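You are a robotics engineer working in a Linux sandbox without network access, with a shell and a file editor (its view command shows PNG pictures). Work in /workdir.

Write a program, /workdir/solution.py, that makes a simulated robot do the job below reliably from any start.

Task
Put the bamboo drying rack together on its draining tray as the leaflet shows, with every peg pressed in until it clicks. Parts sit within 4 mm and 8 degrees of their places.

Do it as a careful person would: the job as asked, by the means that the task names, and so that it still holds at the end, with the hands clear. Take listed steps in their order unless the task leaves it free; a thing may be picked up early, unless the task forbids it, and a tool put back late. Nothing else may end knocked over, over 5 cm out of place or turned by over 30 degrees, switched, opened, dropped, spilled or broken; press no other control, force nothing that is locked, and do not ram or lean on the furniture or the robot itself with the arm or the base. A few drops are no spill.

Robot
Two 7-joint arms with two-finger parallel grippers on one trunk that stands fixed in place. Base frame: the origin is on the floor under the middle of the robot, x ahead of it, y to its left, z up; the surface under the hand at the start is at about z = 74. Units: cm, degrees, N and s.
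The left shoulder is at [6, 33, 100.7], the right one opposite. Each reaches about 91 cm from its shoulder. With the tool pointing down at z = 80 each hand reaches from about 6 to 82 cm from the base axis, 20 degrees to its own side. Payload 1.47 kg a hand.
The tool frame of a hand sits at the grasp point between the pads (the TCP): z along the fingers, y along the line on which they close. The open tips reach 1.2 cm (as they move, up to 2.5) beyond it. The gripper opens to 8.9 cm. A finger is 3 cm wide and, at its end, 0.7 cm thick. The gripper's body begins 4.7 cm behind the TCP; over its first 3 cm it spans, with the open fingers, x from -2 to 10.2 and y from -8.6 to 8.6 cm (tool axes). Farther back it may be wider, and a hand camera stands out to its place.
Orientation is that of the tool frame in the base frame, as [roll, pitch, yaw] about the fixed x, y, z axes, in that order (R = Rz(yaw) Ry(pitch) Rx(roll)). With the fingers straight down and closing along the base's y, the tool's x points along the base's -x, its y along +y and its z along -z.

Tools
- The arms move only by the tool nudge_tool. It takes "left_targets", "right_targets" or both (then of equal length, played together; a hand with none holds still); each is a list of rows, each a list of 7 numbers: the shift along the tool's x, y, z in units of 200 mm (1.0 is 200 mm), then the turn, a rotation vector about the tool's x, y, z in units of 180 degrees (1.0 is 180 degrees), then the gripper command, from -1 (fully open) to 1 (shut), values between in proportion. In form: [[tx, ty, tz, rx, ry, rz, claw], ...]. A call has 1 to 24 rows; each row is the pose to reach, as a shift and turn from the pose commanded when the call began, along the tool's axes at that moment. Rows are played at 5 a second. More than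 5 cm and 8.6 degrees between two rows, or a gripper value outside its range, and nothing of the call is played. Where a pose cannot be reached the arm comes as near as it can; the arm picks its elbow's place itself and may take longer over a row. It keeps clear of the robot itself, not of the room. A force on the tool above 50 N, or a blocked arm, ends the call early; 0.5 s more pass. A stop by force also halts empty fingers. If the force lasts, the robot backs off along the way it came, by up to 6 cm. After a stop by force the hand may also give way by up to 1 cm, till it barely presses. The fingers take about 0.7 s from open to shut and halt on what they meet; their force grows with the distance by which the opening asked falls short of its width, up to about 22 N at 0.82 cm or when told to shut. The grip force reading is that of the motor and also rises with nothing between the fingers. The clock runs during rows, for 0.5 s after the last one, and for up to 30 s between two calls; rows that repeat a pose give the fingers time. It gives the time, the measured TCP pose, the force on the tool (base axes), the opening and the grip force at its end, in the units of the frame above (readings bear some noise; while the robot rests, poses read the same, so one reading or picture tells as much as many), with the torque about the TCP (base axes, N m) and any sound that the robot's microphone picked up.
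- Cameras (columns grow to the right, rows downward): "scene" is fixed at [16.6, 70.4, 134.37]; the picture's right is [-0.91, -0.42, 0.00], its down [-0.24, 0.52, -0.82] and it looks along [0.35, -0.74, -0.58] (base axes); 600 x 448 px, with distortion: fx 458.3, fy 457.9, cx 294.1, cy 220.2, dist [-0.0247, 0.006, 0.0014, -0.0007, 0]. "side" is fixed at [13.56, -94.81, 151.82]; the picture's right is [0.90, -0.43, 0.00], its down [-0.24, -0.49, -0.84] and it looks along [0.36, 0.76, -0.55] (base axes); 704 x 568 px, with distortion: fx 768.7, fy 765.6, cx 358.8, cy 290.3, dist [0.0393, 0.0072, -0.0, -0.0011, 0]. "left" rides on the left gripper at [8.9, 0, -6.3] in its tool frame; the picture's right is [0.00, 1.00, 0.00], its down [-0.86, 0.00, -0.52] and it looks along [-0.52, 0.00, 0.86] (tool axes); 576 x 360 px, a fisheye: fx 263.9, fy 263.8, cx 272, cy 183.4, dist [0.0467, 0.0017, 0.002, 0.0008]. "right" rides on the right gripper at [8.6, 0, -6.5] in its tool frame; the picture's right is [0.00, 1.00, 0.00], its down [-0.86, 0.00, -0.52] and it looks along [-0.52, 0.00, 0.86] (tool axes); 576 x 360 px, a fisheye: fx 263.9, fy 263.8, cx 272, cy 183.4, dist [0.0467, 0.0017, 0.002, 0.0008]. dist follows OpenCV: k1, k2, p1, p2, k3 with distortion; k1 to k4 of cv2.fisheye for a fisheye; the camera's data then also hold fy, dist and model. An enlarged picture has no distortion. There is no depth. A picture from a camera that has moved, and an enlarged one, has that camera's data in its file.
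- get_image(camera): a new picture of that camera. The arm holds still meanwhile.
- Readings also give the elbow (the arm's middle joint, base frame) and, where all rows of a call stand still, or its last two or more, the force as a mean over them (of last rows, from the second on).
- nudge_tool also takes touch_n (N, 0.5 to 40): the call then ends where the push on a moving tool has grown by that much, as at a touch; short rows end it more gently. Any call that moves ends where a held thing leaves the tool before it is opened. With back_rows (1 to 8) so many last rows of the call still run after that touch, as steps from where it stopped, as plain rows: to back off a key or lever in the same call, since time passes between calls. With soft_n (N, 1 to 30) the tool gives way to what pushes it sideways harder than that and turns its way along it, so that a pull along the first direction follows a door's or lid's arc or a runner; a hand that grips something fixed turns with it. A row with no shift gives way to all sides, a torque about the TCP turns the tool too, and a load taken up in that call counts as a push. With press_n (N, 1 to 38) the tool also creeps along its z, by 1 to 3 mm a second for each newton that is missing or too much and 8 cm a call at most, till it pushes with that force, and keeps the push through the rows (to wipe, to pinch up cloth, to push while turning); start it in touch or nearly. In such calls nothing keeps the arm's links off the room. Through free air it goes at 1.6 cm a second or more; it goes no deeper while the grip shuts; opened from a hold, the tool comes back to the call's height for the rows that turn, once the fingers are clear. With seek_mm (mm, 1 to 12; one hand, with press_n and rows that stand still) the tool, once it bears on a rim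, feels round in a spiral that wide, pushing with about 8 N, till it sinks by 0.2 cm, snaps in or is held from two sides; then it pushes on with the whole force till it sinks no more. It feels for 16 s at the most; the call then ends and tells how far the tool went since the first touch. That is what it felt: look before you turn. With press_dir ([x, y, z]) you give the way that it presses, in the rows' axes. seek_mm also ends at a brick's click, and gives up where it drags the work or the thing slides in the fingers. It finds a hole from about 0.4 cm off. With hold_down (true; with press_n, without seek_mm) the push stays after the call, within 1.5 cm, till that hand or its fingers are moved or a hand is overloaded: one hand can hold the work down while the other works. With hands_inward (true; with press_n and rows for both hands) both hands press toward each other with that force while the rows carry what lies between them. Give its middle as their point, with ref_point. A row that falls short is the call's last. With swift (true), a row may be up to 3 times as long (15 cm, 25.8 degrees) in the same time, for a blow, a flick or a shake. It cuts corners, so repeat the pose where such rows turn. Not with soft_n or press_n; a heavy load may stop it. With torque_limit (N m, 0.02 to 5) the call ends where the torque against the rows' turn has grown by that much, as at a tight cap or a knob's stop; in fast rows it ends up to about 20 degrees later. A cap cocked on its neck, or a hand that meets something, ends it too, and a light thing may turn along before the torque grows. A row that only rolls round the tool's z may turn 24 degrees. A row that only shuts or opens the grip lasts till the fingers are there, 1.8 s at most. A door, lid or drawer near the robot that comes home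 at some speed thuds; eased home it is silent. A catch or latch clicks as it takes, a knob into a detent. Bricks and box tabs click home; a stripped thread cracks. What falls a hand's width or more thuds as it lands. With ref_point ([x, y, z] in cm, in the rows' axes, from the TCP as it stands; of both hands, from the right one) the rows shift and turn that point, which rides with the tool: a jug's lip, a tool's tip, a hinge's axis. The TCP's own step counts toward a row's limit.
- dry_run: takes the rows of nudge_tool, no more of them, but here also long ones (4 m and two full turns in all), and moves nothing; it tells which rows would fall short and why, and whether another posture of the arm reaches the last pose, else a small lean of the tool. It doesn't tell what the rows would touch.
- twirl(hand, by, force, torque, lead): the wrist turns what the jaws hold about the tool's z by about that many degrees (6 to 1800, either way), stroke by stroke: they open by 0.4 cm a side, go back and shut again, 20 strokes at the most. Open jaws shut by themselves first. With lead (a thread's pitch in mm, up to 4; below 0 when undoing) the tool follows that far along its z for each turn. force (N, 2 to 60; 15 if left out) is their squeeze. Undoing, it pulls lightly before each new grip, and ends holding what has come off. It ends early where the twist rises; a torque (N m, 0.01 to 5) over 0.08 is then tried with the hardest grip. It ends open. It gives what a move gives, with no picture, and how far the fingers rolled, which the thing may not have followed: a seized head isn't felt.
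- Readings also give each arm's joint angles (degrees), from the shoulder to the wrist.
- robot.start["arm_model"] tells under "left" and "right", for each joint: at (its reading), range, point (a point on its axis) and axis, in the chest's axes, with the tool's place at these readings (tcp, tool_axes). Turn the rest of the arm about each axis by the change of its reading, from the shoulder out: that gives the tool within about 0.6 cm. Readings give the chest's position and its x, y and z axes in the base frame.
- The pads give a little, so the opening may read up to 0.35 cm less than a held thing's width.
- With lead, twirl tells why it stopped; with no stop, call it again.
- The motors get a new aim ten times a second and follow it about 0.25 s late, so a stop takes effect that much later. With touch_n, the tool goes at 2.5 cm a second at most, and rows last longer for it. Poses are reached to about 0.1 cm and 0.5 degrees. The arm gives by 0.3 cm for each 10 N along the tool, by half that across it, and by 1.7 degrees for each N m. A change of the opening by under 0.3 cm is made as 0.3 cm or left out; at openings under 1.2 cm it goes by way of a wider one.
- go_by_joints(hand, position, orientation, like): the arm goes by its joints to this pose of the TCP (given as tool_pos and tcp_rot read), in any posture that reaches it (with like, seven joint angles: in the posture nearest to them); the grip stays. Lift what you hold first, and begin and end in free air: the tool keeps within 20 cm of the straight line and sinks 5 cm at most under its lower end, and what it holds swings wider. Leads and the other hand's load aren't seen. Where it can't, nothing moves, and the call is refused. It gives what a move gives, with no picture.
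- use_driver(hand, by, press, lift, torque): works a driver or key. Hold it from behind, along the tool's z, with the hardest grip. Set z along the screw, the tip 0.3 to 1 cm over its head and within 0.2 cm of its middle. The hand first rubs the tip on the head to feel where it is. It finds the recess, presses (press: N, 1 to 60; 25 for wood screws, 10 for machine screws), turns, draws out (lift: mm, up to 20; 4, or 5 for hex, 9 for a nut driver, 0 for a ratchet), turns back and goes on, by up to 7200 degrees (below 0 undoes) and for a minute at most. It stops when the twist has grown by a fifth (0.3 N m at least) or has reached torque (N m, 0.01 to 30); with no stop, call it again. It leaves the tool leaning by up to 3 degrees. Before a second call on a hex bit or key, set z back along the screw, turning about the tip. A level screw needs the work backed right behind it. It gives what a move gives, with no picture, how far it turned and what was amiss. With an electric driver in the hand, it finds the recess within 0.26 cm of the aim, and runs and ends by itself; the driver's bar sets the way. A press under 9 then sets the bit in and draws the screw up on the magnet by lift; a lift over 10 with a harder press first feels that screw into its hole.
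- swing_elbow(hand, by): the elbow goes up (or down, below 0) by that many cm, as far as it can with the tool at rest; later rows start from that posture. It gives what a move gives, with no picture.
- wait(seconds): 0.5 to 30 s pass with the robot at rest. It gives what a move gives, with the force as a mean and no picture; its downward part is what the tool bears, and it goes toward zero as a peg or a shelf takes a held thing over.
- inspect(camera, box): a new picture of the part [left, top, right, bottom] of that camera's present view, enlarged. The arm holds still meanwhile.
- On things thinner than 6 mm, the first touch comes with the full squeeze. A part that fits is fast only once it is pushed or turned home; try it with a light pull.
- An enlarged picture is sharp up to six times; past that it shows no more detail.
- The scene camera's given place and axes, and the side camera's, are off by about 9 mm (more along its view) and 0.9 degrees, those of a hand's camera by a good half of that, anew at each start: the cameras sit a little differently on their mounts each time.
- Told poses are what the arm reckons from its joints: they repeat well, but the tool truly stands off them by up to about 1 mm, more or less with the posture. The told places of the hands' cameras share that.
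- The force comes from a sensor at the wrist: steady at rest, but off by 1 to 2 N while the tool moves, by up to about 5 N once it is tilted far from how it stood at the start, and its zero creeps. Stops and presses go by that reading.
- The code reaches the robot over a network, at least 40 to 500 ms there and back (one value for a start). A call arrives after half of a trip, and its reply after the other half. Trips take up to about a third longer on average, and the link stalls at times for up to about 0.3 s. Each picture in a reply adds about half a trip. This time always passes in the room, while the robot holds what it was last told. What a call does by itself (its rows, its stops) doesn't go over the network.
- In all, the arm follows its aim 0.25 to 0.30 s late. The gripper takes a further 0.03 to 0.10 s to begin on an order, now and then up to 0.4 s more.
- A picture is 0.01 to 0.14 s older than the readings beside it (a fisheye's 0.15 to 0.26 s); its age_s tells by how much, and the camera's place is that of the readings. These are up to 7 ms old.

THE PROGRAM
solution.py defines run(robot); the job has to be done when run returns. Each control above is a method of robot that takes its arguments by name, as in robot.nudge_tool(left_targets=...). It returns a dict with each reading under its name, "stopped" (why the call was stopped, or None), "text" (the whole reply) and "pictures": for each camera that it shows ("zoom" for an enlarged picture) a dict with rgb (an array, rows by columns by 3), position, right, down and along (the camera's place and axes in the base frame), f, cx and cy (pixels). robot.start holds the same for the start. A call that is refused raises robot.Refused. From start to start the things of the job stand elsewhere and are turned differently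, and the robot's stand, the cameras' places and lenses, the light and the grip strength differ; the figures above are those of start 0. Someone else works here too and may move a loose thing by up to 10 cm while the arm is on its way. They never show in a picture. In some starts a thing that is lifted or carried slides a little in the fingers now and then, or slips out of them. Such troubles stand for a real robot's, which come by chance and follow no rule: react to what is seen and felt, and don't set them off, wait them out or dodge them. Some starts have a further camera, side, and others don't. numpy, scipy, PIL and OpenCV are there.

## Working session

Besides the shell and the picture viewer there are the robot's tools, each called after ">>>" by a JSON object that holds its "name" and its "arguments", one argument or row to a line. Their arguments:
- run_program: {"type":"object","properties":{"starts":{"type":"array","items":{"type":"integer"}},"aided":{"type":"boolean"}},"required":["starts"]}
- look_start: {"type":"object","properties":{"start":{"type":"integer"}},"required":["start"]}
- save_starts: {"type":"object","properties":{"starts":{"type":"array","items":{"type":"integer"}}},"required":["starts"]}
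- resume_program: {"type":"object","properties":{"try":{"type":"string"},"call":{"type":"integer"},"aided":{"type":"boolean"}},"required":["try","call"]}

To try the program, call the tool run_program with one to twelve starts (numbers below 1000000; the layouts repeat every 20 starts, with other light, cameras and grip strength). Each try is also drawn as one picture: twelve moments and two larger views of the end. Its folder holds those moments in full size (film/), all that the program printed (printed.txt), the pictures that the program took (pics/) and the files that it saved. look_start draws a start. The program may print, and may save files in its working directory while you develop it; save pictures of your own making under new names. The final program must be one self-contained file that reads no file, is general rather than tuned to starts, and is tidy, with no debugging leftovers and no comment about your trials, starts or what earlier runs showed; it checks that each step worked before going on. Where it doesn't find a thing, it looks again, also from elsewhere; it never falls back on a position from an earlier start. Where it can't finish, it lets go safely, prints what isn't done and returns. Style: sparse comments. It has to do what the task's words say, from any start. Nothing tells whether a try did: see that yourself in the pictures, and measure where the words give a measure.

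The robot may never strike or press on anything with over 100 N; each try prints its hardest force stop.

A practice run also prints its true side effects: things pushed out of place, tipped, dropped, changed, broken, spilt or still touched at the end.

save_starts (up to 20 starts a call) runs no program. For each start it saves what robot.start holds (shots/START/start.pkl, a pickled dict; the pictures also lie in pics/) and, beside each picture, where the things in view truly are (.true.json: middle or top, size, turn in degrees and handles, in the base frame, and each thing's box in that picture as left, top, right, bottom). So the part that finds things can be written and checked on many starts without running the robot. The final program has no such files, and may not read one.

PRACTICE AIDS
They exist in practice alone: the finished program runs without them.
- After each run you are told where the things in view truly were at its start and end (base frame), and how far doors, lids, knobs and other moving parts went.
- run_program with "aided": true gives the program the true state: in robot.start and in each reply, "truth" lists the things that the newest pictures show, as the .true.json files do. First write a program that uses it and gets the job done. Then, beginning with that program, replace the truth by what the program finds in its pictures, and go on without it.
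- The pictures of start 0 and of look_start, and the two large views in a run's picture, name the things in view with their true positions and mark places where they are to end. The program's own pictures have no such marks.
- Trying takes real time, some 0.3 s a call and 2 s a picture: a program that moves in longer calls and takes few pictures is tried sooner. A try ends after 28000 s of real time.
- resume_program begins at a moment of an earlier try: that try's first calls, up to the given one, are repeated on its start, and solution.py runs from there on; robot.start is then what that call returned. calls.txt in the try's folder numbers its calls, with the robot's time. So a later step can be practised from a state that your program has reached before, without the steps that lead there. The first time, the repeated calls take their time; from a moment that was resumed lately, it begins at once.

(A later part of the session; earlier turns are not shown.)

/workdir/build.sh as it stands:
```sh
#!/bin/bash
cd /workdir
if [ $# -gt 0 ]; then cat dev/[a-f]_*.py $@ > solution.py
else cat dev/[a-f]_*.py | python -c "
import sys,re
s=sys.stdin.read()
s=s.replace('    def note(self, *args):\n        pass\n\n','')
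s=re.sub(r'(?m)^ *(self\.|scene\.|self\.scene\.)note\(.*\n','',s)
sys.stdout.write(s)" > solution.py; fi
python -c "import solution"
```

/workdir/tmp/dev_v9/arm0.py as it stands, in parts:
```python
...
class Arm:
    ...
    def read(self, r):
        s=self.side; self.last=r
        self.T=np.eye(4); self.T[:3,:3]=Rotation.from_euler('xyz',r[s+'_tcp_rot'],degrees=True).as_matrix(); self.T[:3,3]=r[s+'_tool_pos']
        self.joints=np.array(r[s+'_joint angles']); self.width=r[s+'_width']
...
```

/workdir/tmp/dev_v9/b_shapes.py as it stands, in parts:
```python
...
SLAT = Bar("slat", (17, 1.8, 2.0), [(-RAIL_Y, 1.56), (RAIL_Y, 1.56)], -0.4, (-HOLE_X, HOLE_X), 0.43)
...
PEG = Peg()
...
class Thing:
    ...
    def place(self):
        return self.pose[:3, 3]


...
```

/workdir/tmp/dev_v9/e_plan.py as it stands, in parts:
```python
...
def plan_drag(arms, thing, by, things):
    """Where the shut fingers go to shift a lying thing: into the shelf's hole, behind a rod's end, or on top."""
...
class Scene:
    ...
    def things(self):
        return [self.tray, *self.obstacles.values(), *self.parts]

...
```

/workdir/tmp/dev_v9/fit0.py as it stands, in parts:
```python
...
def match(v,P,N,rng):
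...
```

```bash
cd /workdir && cat tmp/crowd.py; echo; cat tmp/crowd2.py | head -30
```

```text
# ---- test: parts are pushed against each other first
_fill0 = Job.fill; _did = set()
def _push(j, t, by):
    s = j.scene; h = plan_drag(j.arms, t, s.things); say('FORCED CROWD', t.shape.name, _r(by, 1), bool(h))
    if h:
        try: j.drag(t, h, by)
        except Trouble: j.withdraw()
def _refresh(j, shape):
    for t in j.scene.loose:
        if t.shape is shape and (shape is not PEG or t.pose[2, 2] < 0.9): j.scene.lose(t)
    j.recover()
def _fill3(self, slot):
    s = self.scene
    if slot.name not in _did:
        _did.add(slot.name)
        if slot.name in ('far rail', 'slat 3'):
            ts = [t for t in s.loose if t.shape is slot.shape]
            a, b = sorted(ts, key=lambda t: t.place[0])[:2]
            n = unit(a.pose[:3, 1] * (1, 1, 0)); d = (b.place - a.place) @ n
            if abs(d) < 9 and (slot.shape is SLAT or int(s.tray.place[0] * 1e4) % 2):
                _push(self, a, n * np.sign(d) * (abs(d) - a.shape.size[1] + 0.6)); _refresh(self, slot.shape)
        if slot.name == 'near peg of slat 4':
            thing, hold = self.choose(slot, place_poses(PEG, s.goal(slot))); self.pick(thing, hold); arm = hold.arm
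            spot = apply(s.tray.pose, (5, -13.5, 0))
            pose = flat(*spot[:2], TABLE + 4.6, yaw_of(s.tray.pose) + 180) @ frame(rotvec=(0, -30, 0))
            h = self.hold_at(arm, spins(pose))
            self.travel(arm, h.tool); self.release(arm, 4); thing.pose = frame(spot); s.lose(thing); self.recover()
            for _ in range(4):
                ts = [t for t in s.loose if t.shape is PEG]
                if not ts: break
                y = apply(inv(s.tray.pose), ts[0].place)[1]
                if y > -10.9: break
                _push(self, ts[0], s.tray.pose[:3, 1] * min(3, 2 * (-10.1 - y))); _refresh(self, PEG)
    return _fill0(self, slot)
Job.fill = _fill3


# ---- test: the last peg is laid against the block or the tray
_fill0 = Job.fill; _did = set()
def _fill3(self, slot):
    s = self.scene
    if slot.name not in _did:
        _did.add(slot.name)
        if slot.name == 'near peg of slat 4':
            thing, hold = self.choose(slot, place_poses(PEG, s.goal(slot))); self.pick(thing, hold); arm = hold.arm
            B = s.obstacles[BLOCK].pose; k = np.sign(B[1, 1]); wall = B @ flat(0, 4 * k, 0, 0 if k > 0 else 180)
            if int(s.tray.place[0] * 1e4) % 3 == 0: wall = s.tray.pose @ flat(3, -9.45, 0, 180)
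            hs = [self.hold_at(arm, spins(wall @ flat(0, 2.2, 4.5, a) @ frame(rotvec=(0, -25, 0)))) for a in (0, 180)]
            h = min(filter(None, hs), key=lambda h: h.cost)
            self.travel(arm, h.tool); self.release(arm, 2.6); thing.pose = wall; s.lose(thing); self.recover()
            for _ in range(3):
                ts = [t for t in s.loose if t.shape is PEG]
                if not ts: break
                t = ts[0]; y = apply(inv(wall), t.place)[1]; say('FORCED gap', _r(y - 0.64))
                if y < 0.85: break
                tool = flat(*(t.place * (1, 1, 0) + wall[:3, 1] * 2.2 + UP * (TABLE + 0.3)), yaw_of(wall)) @ backed_off(DOWN_TOOL, tip_reach(0))
                tool = min((tool, tool @ flat(0, 0, 0, 180)), key=lambda T: abs(arm.reach(T)[1]))
                self.use(arm); arm.grip(0); self.travel(arm, raised(tool, 4)); arm.move(tool, stride=1)
                arm.feel(shifted(tool, -wall[:3, 1] * (y + 2.2 - 0.64 - 1.28 - 0.2)), force=3, stride=0.2); arm.move(raised(arm.aim, 6), stride=1)
                s.lose(t); self.recover()
    return _fill0(self, slot)
Job.fill = _fill3
```

```bash
cd /workdir && python - <<'EOF'
s=open('tmp/crowd.py').read()
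s=s.replace("plan_drag(j.arms, t, s.things)","plan_drag(j.arms, t, by, s.things[:1])").replace(" and (slot.shape is SLAT or int(s.tray.place[0] * 1e4) % 2)","")
i=s.index("        if slot.name == 'near peg"); j=s.index("    return _fill0")
s=s[:i]+"        if slot.shape is PEG: raise RuntimeError('harness ends here')\n"+s[j:]
open('tmp/crowd3.py','w').write(s)
EOF
./build.sh dev/z_debug.py tmp/crowd3.py
```

```text
(no output)
```

>>> {"name": "run_program", "arguments": {
  "starts": [802,805,811,818]
}}

```text
start 802: the program ran to its end; ended at 536 s after 201 calls; force stops 0; side effects: none; picture: runs/033_start802/film.png
truly, at the start (base frame, cm): notched rail middle [39.2, 6.4, 75.6], turned -81.0 degrees; notched rail middle [45.2, 4.1, 75.6], turned -90.0 degrees; drilled slat middle [39.7, 32.3, 75.0], turned 165.0 degrees; drilled slat middle [47.3, 35.1, 75.0], turned -6.0 degrees; drilled slat middle [52.7, 30.5, 75.0], turned 172.0 degrees; drilled slat middle [57.4, 32.1, 75.0], turned 0.0 degrees; cup shelf middle [69.6, 32.4, 74.8], turned 127.0 degrees; chopstick cup middle [64.8, -19.0, 79.0], turned -107.0 degrees; bamboo peg middle [40.0, -18.2, 79.1], turned -76.0 degrees; bamboo peg middle [41.1, -22.6, 79.1], turned -76.0 degrees; bamboo peg middle [44.3, -17.2, 79.1], turned -76.0 degrees; bamboo peg middle [45.4, -21.5, 79.1], turned -76.0 degrees; bamboo peg middle [48.6, -16.1, 79.1], turned -76.0 degrees; bamboo peg middle [49.6, -20.5, 79.1], turned -76.0 degrees; bamboo peg middle [52.9, -15.1, 79.1], turned -76.0 degrees; bamboo peg middle [53.9, -19.5, 79.1], turned -76.0 degrees
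truly, at the end (base frame, cm): notched rail middle [54.1, 6.2, 76.0], turned -90.0 degrees; notched rail middle [66.1, 6.2, 76.0], turned -90.0 degrees; drilled slat middle [60.1, 16.8, 77.2], turned 90.0 degrees; drilled slat middle [60.1, 12.4, 77.2], turned -90.0 degrees; drilled slat middle [60.2, 3.6, 77.2], turned 90.0 degrees; drilled slat middle [60.1, 8.0, 77.2], turned -90.0 degrees; cup shelf middle [60.2, -2.6, 77.0], turned 90.0 degrees; chopstick cup middle [64.8, -19.0, 79.0], turned -107.0 degrees; bamboo peg middle [40.0, -18.2, 79.1], turned -76.0 degrees; bamboo peg middle [41.1, -22.6, 79.1], turned -76.0 degrees; bamboo peg middle [44.3, -17.2, 79.1], turned -76.0 degrees; bamboo peg middle [45.4, -21.5, 79.1], turned -76.0 degrees; bamboo peg middle [48.6, -16.1, 79.1], turned -76.0 degrees; bamboo peg middle [49.6, -20.5, 79.1], turned -76.0 degrees; bamboo peg middle [52.9, -15.1, 79.1], turned -76.0 degrees; bamboo peg middle [53.9, -19.5, 79.1], turned -76.0 degrees
Stopped: harness ends here
Not done: far peg of slat 1, near peg of slat 1, far peg of slat 2, near peg of slat 2, far peg of slat 3, near peg of slat 3, far peg of slat 4, near peg of slat 4, cup
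real 1067s 2 troubles

start 805: the program ran to its end; ended at 2332 s after 769 calls; force stops 0; side effects: none; picture: runs/033_start805/film.png
truly, at the start (base frame, cm): notched rail middle [39.2, 8.3, 75.6], turned -96.0 degrees; notched rail middle [46.0, 7.1, 75.6], turned -95.0 degrees; drilled slat middle [38.9, 32.9, 75.0], turned -10.0 degrees; drilled slat middle [45.8, 35.5, 75.0], turned -1.0 degrees; drilled slat middle [50.9, 34.7, 75.0], turned 8.0 degrees; drilled slat middle [57.5, 34.2, 75.0], turned 11.0 degrees; cup shelf middle [65.0, 32.0, 74.8], turned -2.0 degrees; chopstick cup middle [75.6, -22.5, 79.0], turned 148.0 degrees; bamboo peg middle [40.9, -16.8, 79.1], turned -83.0 degrees; bamboo peg middle [41.4, -21.3, 79.1], turned -83.0 degrees; bamboo peg middle [45.2, -16.3, 79.1], turned -83.0 degrees; bamboo peg middle [45.7, -20.8, 79.1], turned -83.0 degrees; bamboo peg middle [49.6, -15.8, 79.1], turned -83.0 degrees; bamboo peg middle [50.1, -20.3, 79.1], turned -83.0 degrees; bamboo peg middle [54.0, -15.3, 79.1], turned -83.0 degrees; bamboo peg middle [54.5, -19.8, 79.1], turned -83.0 degrees
truly, at the end (base frame, cm): notched rail middle [66.0, 6.0, 76.6], turned -90.0 degrees; notched rail middle [54.1, 5.9, 76.6], turned -90.0 degrees; drilled slat middle [60.0, 16.6, 77.3], turned -89.0 degrees; drilled slat middle [49.8, 35.4, 75.0], turned 3.0 degrees; drilled slat middle [57.6, 34.1, 75.0], turned -169.0 degrees; drilled slat middle [60.0, 12.2, 77.5], turned 90.0 degrees; cup shelf middle [65.9, 31.3, 74.8], turned -4.0 degrees; chopstick cup middle [75.6, -22.5, 79.0], turned 148.0 degrees; bamboo peg middle [40.9, -16.8, 79.1], turned -83.0 degrees; bamboo peg middle [41.4, -21.3, 79.1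], turned -83.0 degrees; bamboo peg middle [45.2, -16.3, 79.1], turned -83.0 degrees; bamboo peg middle [45.7, -20.8, 79.1], turned -83.0 degrees; bamboo peg middle [49.6, -15.8, 79.1], turned -83.0 degrees; bamboo peg middle [50.1, -20.3, 79.1], turned -83.0 degrees; bamboo peg middle [54.0, -15.3, 79.1], turned -83.0 degrees; bamboo peg middle [54.5, -19.8, 79.1], turned -83.0 degrees
Stopped: harness ends here
Not done: slat 3, slat 4, cup shelf, far peg of slat 1, near peg of slat 1, far peg of slat 2, near peg of slat 2, far peg of slat 3, near peg of slat 3, far peg of slat 4, near peg of slat 4, cup
real 3409s 28 troubles

start 811: the program ran to its end; ended at 575 s after 194 calls; force stops 0; side effects: none; picture: runs/033_start811/film.png
truly, at the start (base frame, cm): notched rail middle [48.9, 3.8, 75.6], turned -91.0 degrees; notched rail middle [57.2, 2.7, 75.6], turned -91.0 degrees; drilled slat middle [50.4, 33.8, 75.0], turned -178.0 degrees; drilled slat middle [55.5, 29.3, 75.0], turned -9.0 degrees; drilled slat middle [61.6, 35.9, 75.0], turned -6.0 degrees; drilled slat middle [71.3, 32.3, 75.0], turned -9.0 degrees; cup shelf middle [79.9, 32.8, 74.8], turned -178.0 degrees; chopstick cup middle [75.9, -16.2, 79.0], turned 115.0 degrees; bamboo peg middle [48.9, -16.8, 79.1], turned -81.0 degrees; bamboo peg middle [49.6, -21.2, 79.1], turned -81.0 degrees; bamboo peg middle [53.3, -16.1, 79.1], turned -81.0 degrees; bamboo peg middle [54.0, -20.5, 79.1], turned -81.0 degrees; bamboo peg middle [57.6, -15.4, 79.1], turned -81.0 degrees; bamboo peg middle [58.3, -19.9, 79.1], turned -81.0 degrees; bamboo peg middle [62.0, -14.7, 79.1], turned -81.0 degrees; bamboo peg middle [62.7, -19.2, 79.1], turned -81.0 degrees
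truly, at the end (base frame, cm): notched rail middle [76.2, 6.3, 76.0], turned -90.0 degrees; notched rail middle [64.2, 6.3, 76.0], turned -90.0 degrees; drilled slat middle [70.1, 8.2, 77.2], turned 90.0 degrees; drilled slat middle [70.2, 3.8, 77.2], turned -90.0 degrees; drilled slat middle [70.2, 17.0, 77.2], turned -90.0 degrees; drilled slat middle [70.2, 12.5, 77.2], turned -90.0 degrees; cup shelf middle [70.2, -2.5, 77.0], turned -90.0 degrees; chopstick cup middle [75.9, -16.2, 79.0], turned 115.0 degrees; bamboo peg middle [48.9, -16.8, 79.1], turned -81.0 degrees; bamboo peg middle [49.6, -21.2, 79.1], turned -81.0 degrees; bamboo peg middle [53.3, -16.1, 79.1], turned -81.0 degrees; bamboo peg middle [54.0, -20.5, 79.1], turned -81.0 degrees; bamboo peg middle [57.6, -15.4, 79.1], turned -81.0 degrees; bamboo peg middle [58.3, -19.9, 79.1], turned -81.0 degrees; bamboo peg middle [62.0, -14.7, 79.1], turned -81.0 degrees; bamboo peg middle [62.7, -19.2, 79.1], turned -81.0 degrees
Stopped: harness ends here
Not done: far peg of slat 1, near peg of slat 1, far peg of slat 2, near peg of slat 2, far peg of slat 3, near peg of slat 3, far peg of slat 4, near peg of slat 4, cup
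real 1107s 0 troubles

start 818: the program ran to its end; ended at 579 s after 218 calls; force stops 0; side effects: none; picture: runs/033_start818/film.png
truly, at the start (base frame, cm): notched rail middle [49.4, -13.3, 75.6], turned -92.0 degrees; notched rail middle [55.1, -9.9, 75.6], turned -82.0 degrees; drilled slat middle [48.1, 21.4, 75.0], turned -4.0 degrees; drilled slat middle [54.0, 19.7, 75.0], turned 2.0 degrees; drilled slat middle [61.2, 17.7, 75.0], turned -8.0 degrees; drilled slat middle [68.2, 17.8, 75.0], turned 169.0 degrees; cup shelf middle [77.7, 17.2, 74.8], turned 12.0 degrees; chopstick cup middle [76.9, -32.3, 79.0], turned 138.0 degrees; bamboo peg middle [51.9, -30.2, 79.1], turned -90.0 degrees; bamboo peg middle [51.8, -34.7, 79.1], turned -90.0 degrees; bamboo peg middle [56.3, -30.2, 79.1], turned -90.0 degrees; bamboo peg middle [56.2, -34.7, 79.1], turned -90.0 degrees; bamboo peg middle [60.7, -30.2, 79.1], turned -90.0 degrees; bamboo peg middle [60.6, -34.7, 79.1], turned -90.0 degrees; bamboo peg middle [65.1, -30.3, 79.1], turned -90.0 degrees; bamboo peg middle [65.0, -34.8, 79.1], turned -90.0 degrees
truly, at the end (base frame, cm): notched rail middle [64.1, -8.7, 76.0], turned -90.0 degrees; notched rail middle [76.1, -8.7, 76.0], turned -90.0 degrees; drilled slat middle [70.1, -2.5, 77.2], turned 90.0 degrees; drilled slat middle [70.1, 1.9, 77.2], turned 90.0 degrees; drilled slat middle [70.1, -6.9, 77.2], turned 90.0 degrees; drilled slat middle [70.1, -11.3, 77.2], turned -90.0 degrees; cup shelf middle [70.1, -17.4, 77.0], turned 90.0 degrees; chopstick cup middle [76.9, -32.3, 79.0], turned 138.0 degrees; bamboo peg middle [51.9, -30.2, 79.1], turned -90.0 degrees; bamboo peg middle [51.8, -34.7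, 79.1], turned -90.0 degrees; bamboo peg middle [56.3, -30.2, 79.1], turned -90.0 degrees; bamboo peg middle [56.2, -34.7, 79.1], turned -90.0 degrees; bamboo peg middle [60.7, -30.2, 79.1], turned -90.0 degrees; bamboo peg middle [60.6, -34.7, 79.1], turned -90.0 degrees; bamboo peg middle [65.1, -30.3, 79.1], turned -90.0 degrees; bamboo peg middle [65.0, -34.8, 79.1], turned -90.0 degrees
Stopped: harness ends here
Not done: far peg of slat 1, near peg of slat 1, far peg of slat 2, near peg of slat 2, far peg of slat 3, near peg of slat 3, far peg of slat 4, near peg of slat 4, cup
real 1077s 3 troubles
```

```bash
cd /workdir; grep -n -E "FORCED|DRAG|TROUBLE|found|plan |lose|SEEK|HANDOVER|SET DOWN|^==|verify|short" runs/033_start805/log.txt | head -110 | cut -c1-170
```

```text
26:   found peg [54.08, -15.34, 79.15, 0.0, 0.0, 0.0] 0.96
28:   found peg [49.73, -15.91, 79.15, 0.0, 0.0, -0.0] 0.95
30:   found peg [54.62, -19.76, 79.15, 0.0, 0.0, 0.0] 0.94
32:   found peg [45.37, -16.46, 79.15, 0.0, 0.0, -0.0] 0.93
34:   found peg [45.96, -20.9, 79.15, 0.0, 0.0, 0.0] 0.93
36:   found peg [50.29, -20.34, 79.15, 0.0, 0.0, -0.0] 0.91
38:   found peg [41.01, -17.0, 79.15, 0.0, 0.0, -0.0] 0.89
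40:   found peg [41.6, -21.47, 79.15, 0.0, 0.0, 0.0] 0.87
42:   found cup [75.88, -22.2, 79.0, 0.0, 0.0, 0.0] 0.8
44:   found shelf [65.02, 31.9, 74.8, 0.0, 0.0, 88.04] 0.99
46:   found rail [39.16, 8.25, 75.6, -0.0, -0.0, -96.55] 0.97
48:   found rail [45.92, 7.04, 75.6, -0.0, -0.0, -95.21] 0.95
50:   found slat [50.97, 34.63, 75.0, 0.0, 0.0, 97.95] 1.0
52:   found slat [57.58, 34.18, 75.0, 0.0, 0.0, 101.01] 0.99
54:   found slat [45.8, 35.47, 75.0, 0.0, 0.0, 88.61] 0.98
56:   found slat [38.85, 32.95, 75.0, 0.0, 0.0, 79.82] 0.97
58:FORCED CROWD rail [6.0, -0.7, 0.0] True
59: DRAG by [6.0, -0.7, 0.0] plan left rail [39.2, 8.2, 75.6] face0 c0.0 tips[0.0, 0.0, -0.0] (30.9 -59 ln0) o0.0
76:   lose rail [44.87, 7.63, 75.6]
78:   lose rail [46.0, 6.97, 75.6]
80: DRAGGED
81: SEEK rail [46.0, 7.0, 75.6]
103:   found rail [47.55, 6.83, 74.7, -67.26, 72.35, -72.35] 0.98
105:   found rail [39.99, 8.09, 74.7, -65.18, 75.32, -75.32] 0.96
107:== far rail
108: plan left rail [40.0, 8.1, 74.7] face1 c6.2 tips[4.4, 0.4, -0.0] (28.1 -57 ln0) o4.7
119: HANDOVER
131: plan right rail [44.1, 3.1, 82.0] face0 c5.9 tips[-5.0, 0.0, -0.4] (18.1 1 ln45) o3.4
159:   short -0.12
165:   verify far rail 0.95 [0.06, -0.07, -0.03, 0.07, -0.07, -0.12]
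166:== near rail
167: plan right rail [47.6, 6.6, 74.7] face1 c9.2 tips[4.4, -0.2, 0.0] (25.2 55 ln20) o4.7
178: HANDOVER
183: plan left rail [44.2, 3.0, 80.1] face0 c1.8 tips[0.0, 0.0, -0.9] (16.1 -45 ln46) o3.4
204:   short 0.05
210:   verify near rail 0.94 [-0.03, -0.09, -0.04, -0.01, -0.09, 0.0]
211:== slat 1
212: plan left slat [38.9, 32.9, 75.0] face0 c0.0 tips[0.0, 0.0, -0.6] (39.6 79 ln0) o3.3
239:   short 0.05
245:   verify slat 1 1.0 [0.06, -0.0, -0.03, 0.06, -0.0, 0.08]
246:== slat 2
247: plan left slat [57.6, 34.1, 75.0] face0 c0.0 tips[0.0, 0.0, -0.6] (20.9 -80 ln0) o3.3
271:   short 0.42
274:   short 0.02
280:   verify slat 2 1.0 [0.09, -0.04, -0.0, 0.09, -0.04, 0.09]
281:FORCED CROWD slat [4.3, -0.1, -0.0] True
282: DRAG by [4.3, -0.1, -0.0] plan left slat [45.6, 35.6, 75.0] face0 c0.1 tips[0.0, 0.0, -0.0] (32.7 84 ln0) o0.0
300: DRAGGED
301:   lose slat [51.73, 34.58, 75.0]
302:   lose slat [49.83, 35.33, 75.0]
303: SEEK slat [49.8, 35.3, 75.0]
316:   found slat [49.81, 35.36, 75.0, -0.0, 0.0, 92.83] 0.72
318:   found slat [51.67, 34.6, 75.0, -0.0, 0.0, -87.13] 0.81
320:== slat 3
321: DRAG by [3.0, 0.2, 0.0] plan left slat [51.7, 34.6, 75.0] face0 c0.1 tips[0.0, 0.0, -0.0] (26.4 -89 ln0) o0.0
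339: DRAGGED
340:TROUBLE in choose: room had to be made first
342:== slat 3
343: plan left slat [52.9, 34.7, 75.0] face0 c14.9 tips[1.5, 0.0, -0.1] (18.3 99 ln23) o2.6
366:   short 0.95
369:   short 0.52
372:   short 0.42
375:   short 0.36
378:   short 0.29
381:   short 0.28
393:TROUBLE in place: the tray is not where it was
394: SET DOWN
405:== slat 3
406: SEEK tray [60.1, 6.1, 74.0]
430: plan left slat [38.5, 32.9, 75.0] face0 c0.0 tips[0.0, 0.0, -0.6] (40.0 80 ln0) o3.3
453:TROUBLE in place: the tray is not where it was
454: SET DOWN
465:== slat 3
466: SEEK tray [60.0, 6.0, 74.0]
490: plan left slat [38.9, 32.8, 75.0] face0 c0.0 tips[0.0, 0.0, -0.6] (39.5 79 ln0) o3.3
513:TROUBLE in place: the tray is not where it was
514: SET DOWN
525:== slat 3
526: SEEK tray [60.0, 6.0, 74.0]
550: plan left slat [57.7, 34.2, 75.0] face0 c0.0 tips[0.0, 0.0, -0.6] (20.8 -80 ln0) o3.3
574:TROUBLE in place: the tray is not where it was
575: SET DOWN
586:== slat 3
587: SEEK tray [60.0, 6.0, 74.0]
611: plan left slat [38.9, 32.8, 75.0] face0 c0.0 tips[0.0, 0.0, -0.6] (39.6 79 ln0) o3.3
635:TROUBLE in place: the tray is not where it was
636: SET DOWN
647:== slat 3
648: SEEK tray [60.0, 6.0, 74.0]
672: plan left slat [57.6, 34.2, 75.0] face0 c0.0 tips[0.0, 0.0, -0.6] (20.8 -80 ln0) o3.3
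696:TROUBLE in place: the tray is not where it was
697: SET DOWN
708:== slat 3
709: SEEK tray [60.0, 6.0, 74.0]
733: plan left slat [57.5, 34.1, 75.0] face0 c0.0 tips[0.0, 0.0, -0.6] (20.9 -80 ln0) o3.3
757:TROUBLE in place: the tray is not where it was
758: SET DOWN
769:== slat 3
770: SEEK tray [60.0, 6.0, 74.0]
794: plan left slat [57.6, 34.2, 75.0] face0 c0.0 tips[0.0, 0.0, -0.6] (20.8 -80 ln0) o3.3
818:TROUBLE in place: the tray is not where it was
819: SET DOWN
830:== slat 3
831: SEEK tray [60.0, 6.0, 74.0]
855: plan left slat [57.7, 34.2, 75.0] face0 c0.0 tips[0.0, 0.0, -0.6] (20.8 -79 ln0) o3.3
879:TROUBLE in place: the tray is not where it was
880: SET DOWN
891:== slat 4
892: SEEK tray [60.0, 6.0, 74.0]
916: plan left slat [57.7, 34.3, 75.0] face0 c0.0 tips[0.0, 0.0, -0.6] (20.8 -80 ln0) o3.3
```

View /workdir/runs/033_start805/film.png

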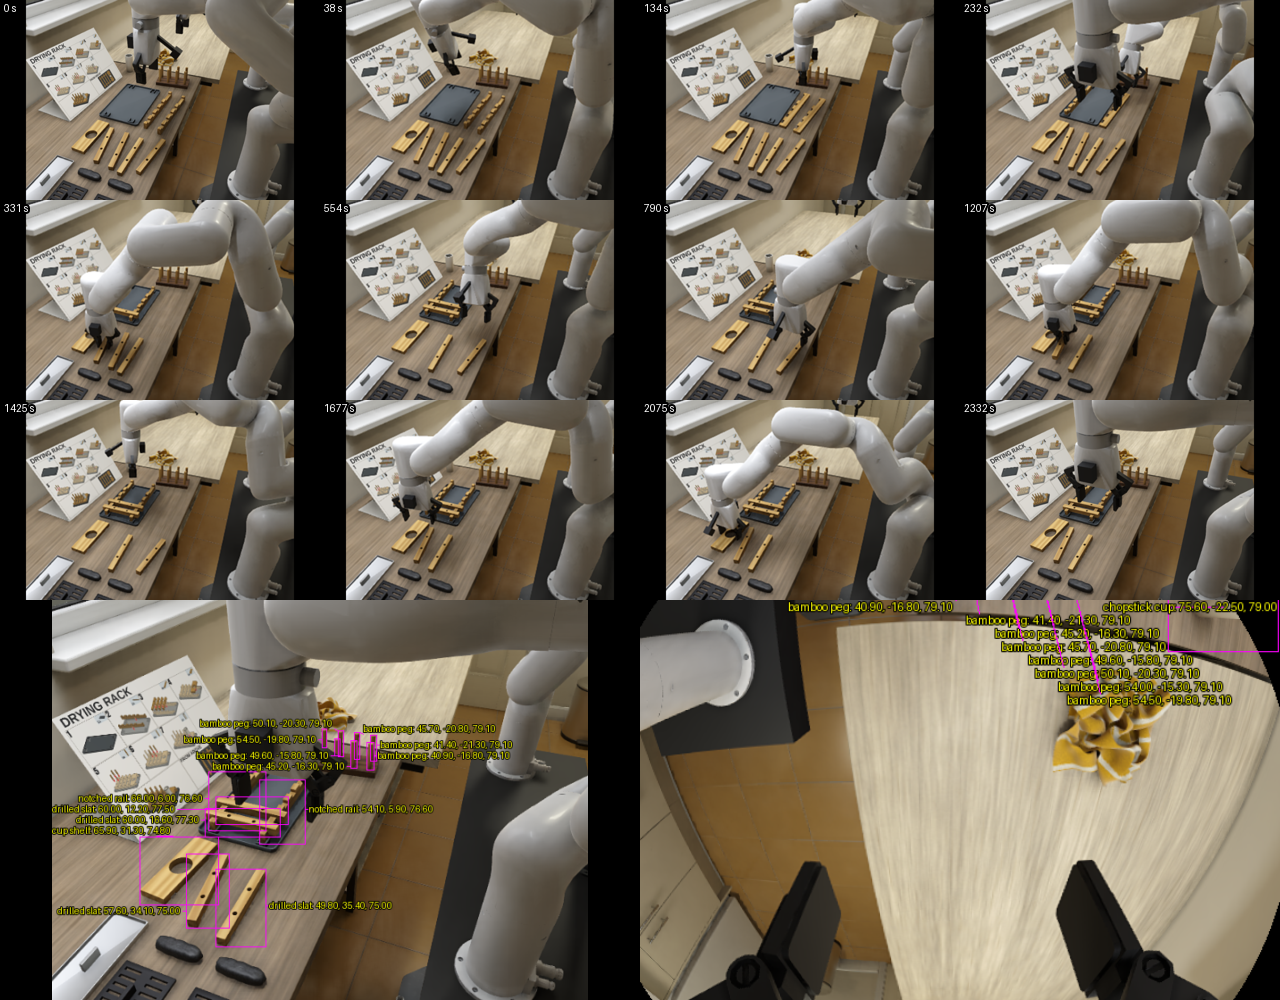

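```bash
cd /workdir && sed -n 343,393p runs/033_start805/log.txt | grep -v -E "observe (peg|cup|shelf|slat at .[45])" | cut -c1-165; python - <<'EOF'
import glob,re
n=0
for f in sorted(glob.glob('/workdir/runs/0[12]*/log.txt')+glob.glob('/workdir/runs/03*/log.txt')):
    if int(f.split('/')[3][:3])<17: continue
    slot=None; seq=[]
    for l in open(f):
        if l.startswith('==') or 'verify' in l or 'TROUBLE' in l or ' look ' in l:
            if seq and 'peg' not in slot and slot!='cup':
                n+=1
                if len(seq)>2 or seq[-1]>0.27: print(f.split('/')[3],slot,seq)
            seq=[]
            if l.startswith('=='): slot=l[3:].strip()
        m=re.match(r'\s+short (\S+)',l)
        if m: seq.append(float(m[1]))
print(n)
EOF
```

```text
 plan left slat [52.9, 34.7, 75.0] face0 c14.9 tips[1.5, 0.0, -0.1] (18.3 99 ln23) o2.6
  #150 t472 l 14r  p[55.19, 31.97, 89.03] F[-0.4, 0.2, -0.3] w8.88 g0 J[17.0, 16.0, -12.0, 110.0, -7.0, 64.0, 23.0] 
  #151 t475 l 13r  p[55.36, 29.75, 84.81] F[-0.3, 0.0, -0.4] w8.88 g0 J[28.0, 26.0, -20.0, 104.0, -8.0, 68.0, 106.0] 
  #152 look 44 miss [-0.02, -0.02, 0.0]
  #153 t481 l 18r {'touch_n': 6} p[53.6, 32.29, 77.45] F[-0.3, -0.2, -0.7] w2.57 g0 J[28.0, 31.0, -22.0, 112.0, -7.0, 56.0, 105.0] 
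  #154 t482 l 2r  p[53.6, 32.29, 77.46] F[-0.2, -0.1, -0.3] w1.8 g23 J[28.0, 31.0, -22.0, 112.0, -7.0, 56.0, 105.0] 
  #155 look 45 miss [-0.02, -0.01, 0.0]
   held slat at [53.06, 34.65, 74.99] d[0.04, 0.1, -0.0, -0.03, 0.02, 0.6] s0.49 
   held slat at [53.17, 34.65, 75.28] d[-0.03, 0.2, 0.28, -0.06, -0.26, -0.53] s0.77 loose 
   amiss 0.77 0.75 0.0
  #156 t490 l 18r  p[57.7, 7.63, 82.79] F[0.6, 0.7, -0.8] w1.8 g23 J[37.0, 24.0, -7.0, 113.0, -31.0, 35.0, 54.0] 
  #157 look 46 miss [0.0, -0.06, 0.02]
   observe tray at [60.11, 6.15, 74.0] d[0.02, 0.0, 0.0, 0.0, 0.01, -0.09] s0.87/752 0.08 
   held slat at [60.14, 7.91, 80.65] d[0.05, -0.05, -0.0, 0.01, 0.02, 0.13] s0.61 
   held slat at [60.14, 7.92, 80.58] d[-0.05, -0.06, -0.04, -0.01, 0.03, -0.13] s0.66 loose 
  #158 t495 l 2r  p[57.67, 7.71, 81.61] F[0.8, 0.6, -0.9] w1.8 g23 J[38.0, 26.0, -7.0, 114.0, -32.0, 33.0, 55.0] 
  #159 t498 l 20r {'touch_n': 5} p[57.7, 7.59, 80.29] F[0.5, 0.0, -0.3] w1.8 g23 J[38.0, 27.0, -8.0, 113.0, -32.0, 32.0, 56.0] stopped in row 13 (left hand): the for
   short 0.95
  #160 t503 l 21r {'touch_n': 15} p[57.63, 7.6, 80.08] F[0.2, -1.9, -1.1] w1.8 g22 J[38.0, 28.0, -8.0, 114.0, -33.0, 32.0, 57.0] 
  #161 t505 l 9r {'touch_n': 5} p[57.69, 7.6, 79.86] F[1.7, -1.9, -0.7] w1.8 g23 J[38.0, 28.0, -8.0, 113.0, -34.0, 31.0, 57.0] stopped in row 5 (left hand): the forc
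   short 0.52
  #162 t510 l 21r {'touch_n': 15} p[57.7, 7.67, 79.77] F[1.3, -1.9, 1.6] w1.8 g23 J[38.0, 28.0, -8.0, 114.0, -33.0, 31.0, 57.0] 
  #163 t512 l 6r {'touch_n': 5} p[57.69, 7.68, 79.76] F[1.7, -1.8, -0.6] w1.8 g23 J[38.0, 28.0, -8.0, 114.0, -33.0, 30.0, 57.0] stopped in row 3 (left hand): the for
   short 0.42
  #164 t517 l 21r {'touch_n': 15} p[57.63, 7.65, 79.7] F[1.9, -2.2, 2.1] w1.8 g22 J[38.0, 28.0, -8.0, 114.0, -34.0, 31.0, 58.0] 
  #165 t518 l 6r {'touch_n': 5} p[57.63, 7.65, 79.7] F[2.2, -2.0, -0.6] w1.8 g24 J[38.0, 28.0, -8.0, 114.0, -34.0, 31.0, 58.0] stopped in row 3 (left hand): the forc
   short 0.36
  #166 t523 l 21r {'touch_n': 15} p[57.72, 7.68, 79.64] F[0.0, -1.0, 4.7] w1.8 g23 J[38.0, 28.0, -8.0, 113.0, -32.0, 32.0, 56.0] 
  #167 t525 l 5r {'touch_n': 5} p[57.69, 7.69, 79.63] F[1.0, -0.7, 0.4] w1.85 g23 J[38.0, 28.0, -8.0, 113.0, -32.0, 32.0, 57.0] stopped in row 4 (left hand): the for
   short 0.29
  #168 t530 l 21r {'touch_n': 15} p[57.72, 7.68, 79.62] F[-0.3, 0.2, 4.1] w1.85 g22 J[38.0, 28.0, -8.0, 113.0, -33.0, 31.0, 57.0] 
  #169 t532 l 5r {'touch_n': 5} p[57.73, 7.68, 79.62] F[0.6, 0.4, -0.1] w1.85 g23 J[38.0, 28.0, -8.0, 113.0, -33.0, 31.0, 57.0] stopped in row 4 (left hand): the for
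   short 0.28
  #170 t533 l 4r  p[57.64, 7.75, 82.28] F[0.9, 0.9, -2.9] w1.85 g23 J[38.0, 25.0, -7.0, 113.0, -32.0, 34.0, 54.0] 
  #171 t535 l 3r  p[57.73, 7.62, 82.77] F[0.7, 0.8, -2.0] w1.85 g22 J[38.0, 24.0, -7.0, 113.0, -32.0, 35.0, 55.0] 
  #172 look 47 miss [0.03, -0.02, 0.02]
   observe tray at [60.09, 6.13, 74.0] d[-0.02, -0.01, -0.0, 0.0, -0.0, 0.02] s0.24/744 -0.09 
   observe tray at [60.01, 6.32, 74.0] d[-0.1, 0.18, 0.0, 0.0, 0.0, 0.11] s0.22/737 0.1 
   observe tray at [60.1, 6.12, 74.0] d[-0.01, -0.03, -0.0, 0.0, -0.0, 0.01] s0.24/744 -0.1 
   observe tray at [60.0, 6.33, 74.0] d[-0.11, 0.19, 0.0, 0.0, 0.0, 0.13] s0.21/736 0.11 
   observe tray at [60.08, 6.12, 74.0] d[-0.03, -0.02, -0.0, 0.0, -0.0, 0.03] s0.24/742 -0.09 
   held slat at [60.19, 7.85, 80.63] d[0.01, 0.06, 0.0, 0.01, -0.03, 0.12] s0.66 
   held slat at [60.2, 7.85, 80.62] d[-0.01, 0.06, -0.02, -0.02, -0.2, -0.11] s0.69 loose 
TROUBLE in place: the tray is not where it was
019_start202 slat 3 [0.17, 0.16, 0.15]
019_start202 slat 4 [0.15, 0.14, 0.13]
019_start207 far rail [0.27, 0.25, 0.22]
019_start209 near rail [0.18, 0.18, 0.19]
020_start213 slat 3 [0.34, 0.35, 0.36, -0.03]
020_start214 slat 2 [0.17, 0.17, 0.15]
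020_start215 near rail [0.91, 0.52, -0.03]
021_start300 slat 3 [0.33, 0.27, 0.26]
021_start302 far rail [0.5, 0.5, 0.55, -0.08]
021_start303 near rail [0.87, 0.53, 0.0]
021_start305 cup shelf [0.41, 0.4, 0.41, 0.23]
022_start410 far rail [2.02]
022_start410 near rail [0.15, 0.15, 0.14]
022_start410 near rail [0.7, 0.71, 0.79, 0.75, 0.17]
023_start400 slat 2 [0.17, 0.17, 0.15]
023_start418 far rail [0.39, 0.48, 0.45, -0.03]
023_start418 near rail [0.93, 0.49, 0.47, 0.43, -0.07]
024_start431 near rail [0.54, 0.57, 0.55, -0.05]
024_start431 cup shelf [0.72, 0.58, 0.51, 0.34, 0.28, 0.19]
025_start428 slat 2 [0.36, 0.31, 0.31, 0.31, 0.31, 0.32]
025_start431 slat 1 [1.32, 0.99, 0.06]
025_start437 far rail [0.74, 0.43, -0.01]
029_start615 near rail [0.96, 0.53, 0.01]
029_start617 far rail [0.76, 0.44, -0.03]
030_start715 cup shelf [0.39, 0.25, -0.02]
030_start717 far rail [1.64, 1.64, 1.64, 1.63, 1.62, 1.61]
030_start717 far rail [1.04, 1.04, 1.05, 1.04, 1.03, 1.02]
030_start717 slat 1 [0.84, 0.36, -0.02]
032_start481217 slat 3 [0.24, 0.23, 0.23]
032_start715 cup shelf [0.47, 0.48, 0.46, 0.47, 0.46, 0.43]
032_start715 cup shelf [0.46, 0.47, 0.47, 0.45, 0.42, 0.45]
032_start715 cup shelf [1.64, 0.44, 0.47, 0.43, 0.43, 0.44]
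033_start802 slat 2 [0.15, 0.15, 0.18]
033_start802 slat 3 [0.24, 0.24, 0.23]
033_start805 slat 3 [0.95, 0.52, 0.42, 0.36, 0.29, 0.28]
451
```

```bash
cd /workdir; ls; ls dev runs | head -100; wc -l dev/*.py; cat tmp/ed.py; cat build.sh
```

```text
build.sh
dev
pics
runs
shots
solution.py
start0
tmp
dev:
a_geom.py
arm0.py
b_shapes.py
base0.py
c_vision.py
d_arm.py
dbg.py
e_plan.py
f_job.py
fit0.py
x_survey.py
z_debug.py

runs:
002_start0
003_start0
004_start0
005_start0
006_start15
006_start3
006_start4
006_start8
007_start0
007_start1
007_start13
007_start3
008_start0
009_start0
010_start100
010_start101
010_start102
010_start104
010_start109
010_start115
011_start100
011_start109
012_start109
013_start100
013_start109
014_start100
014_start108
014_start111
014_start112
015_start100
015_start102
015_start104
015_start115
015_start118
016_start102
016_start104
016_start115
017_start102
017_start104
017_start108
017_start115
018_start102
018_start104
018_start109
018_start115
019_start200
019_start201
019_start202
019_start203
019_start204
019_start205
019_start206
019_start207
019_start208
019_start209
020_start210
020_start211
020_start212
020_start213
020_start214
020_start215
020_start216
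020_start217
020_start218
020_start219
021_start300
021_start301
021_start302
021_start303
021_start304
021_start305
021_start316
021_start319
022_start400
022_start402
022_start405
022_start406
022_start407
022_start410
022_start414
022_start418
023_start400
023_start402
023_start405
023_start418
    94 dev/a_geom.py
    56 dev/arm0.py
   260 dev/b_shapes.py
    23 dev/base0.py
   369 dev/c_vision.py
   140 dev/d_arm.py
   102 dev/dbg.py
   602 dev/e_plan.py
   563 dev/f_job.py
    39 dev/fit0.py
    20 dev/x_survey.py
    83 dev/z_debug.py
  2351 total
def sub(f,a,b,n=1):
    s=open(f).read(); assert s.count(a)>=1,(f,a); assert n!=1 or s.count(a)==1,(f,a,s.count(a)); open(f,'w').write(s.replace(a,b))
A,B,C,D,E_,F,Z='dev/a_geom.py','dev/b_shapes.py','dev/c_vision.py','dev/d_arm.py','dev/e_plan.py','dev/f_job.py','dev/z_debug.py'
#!/bin/bash
cd /workdir
if [ $# -gt 0 ]; then cat dev/[a-f]_*.py $@ > solution.py
else cat dev/[a-f]_*.py | python -c "
import sys,re
s=sys.stdin.read()
s=s.replace('    def note(self, *args):\n        pass\n\n','')
s=re.sub(r'(?m)^ *(self\.|scene\.|self\.scene\.)note\(.*\n','',s)
sys.stdout.write(s)" > solution.py; fi
python -c "import solution"
```

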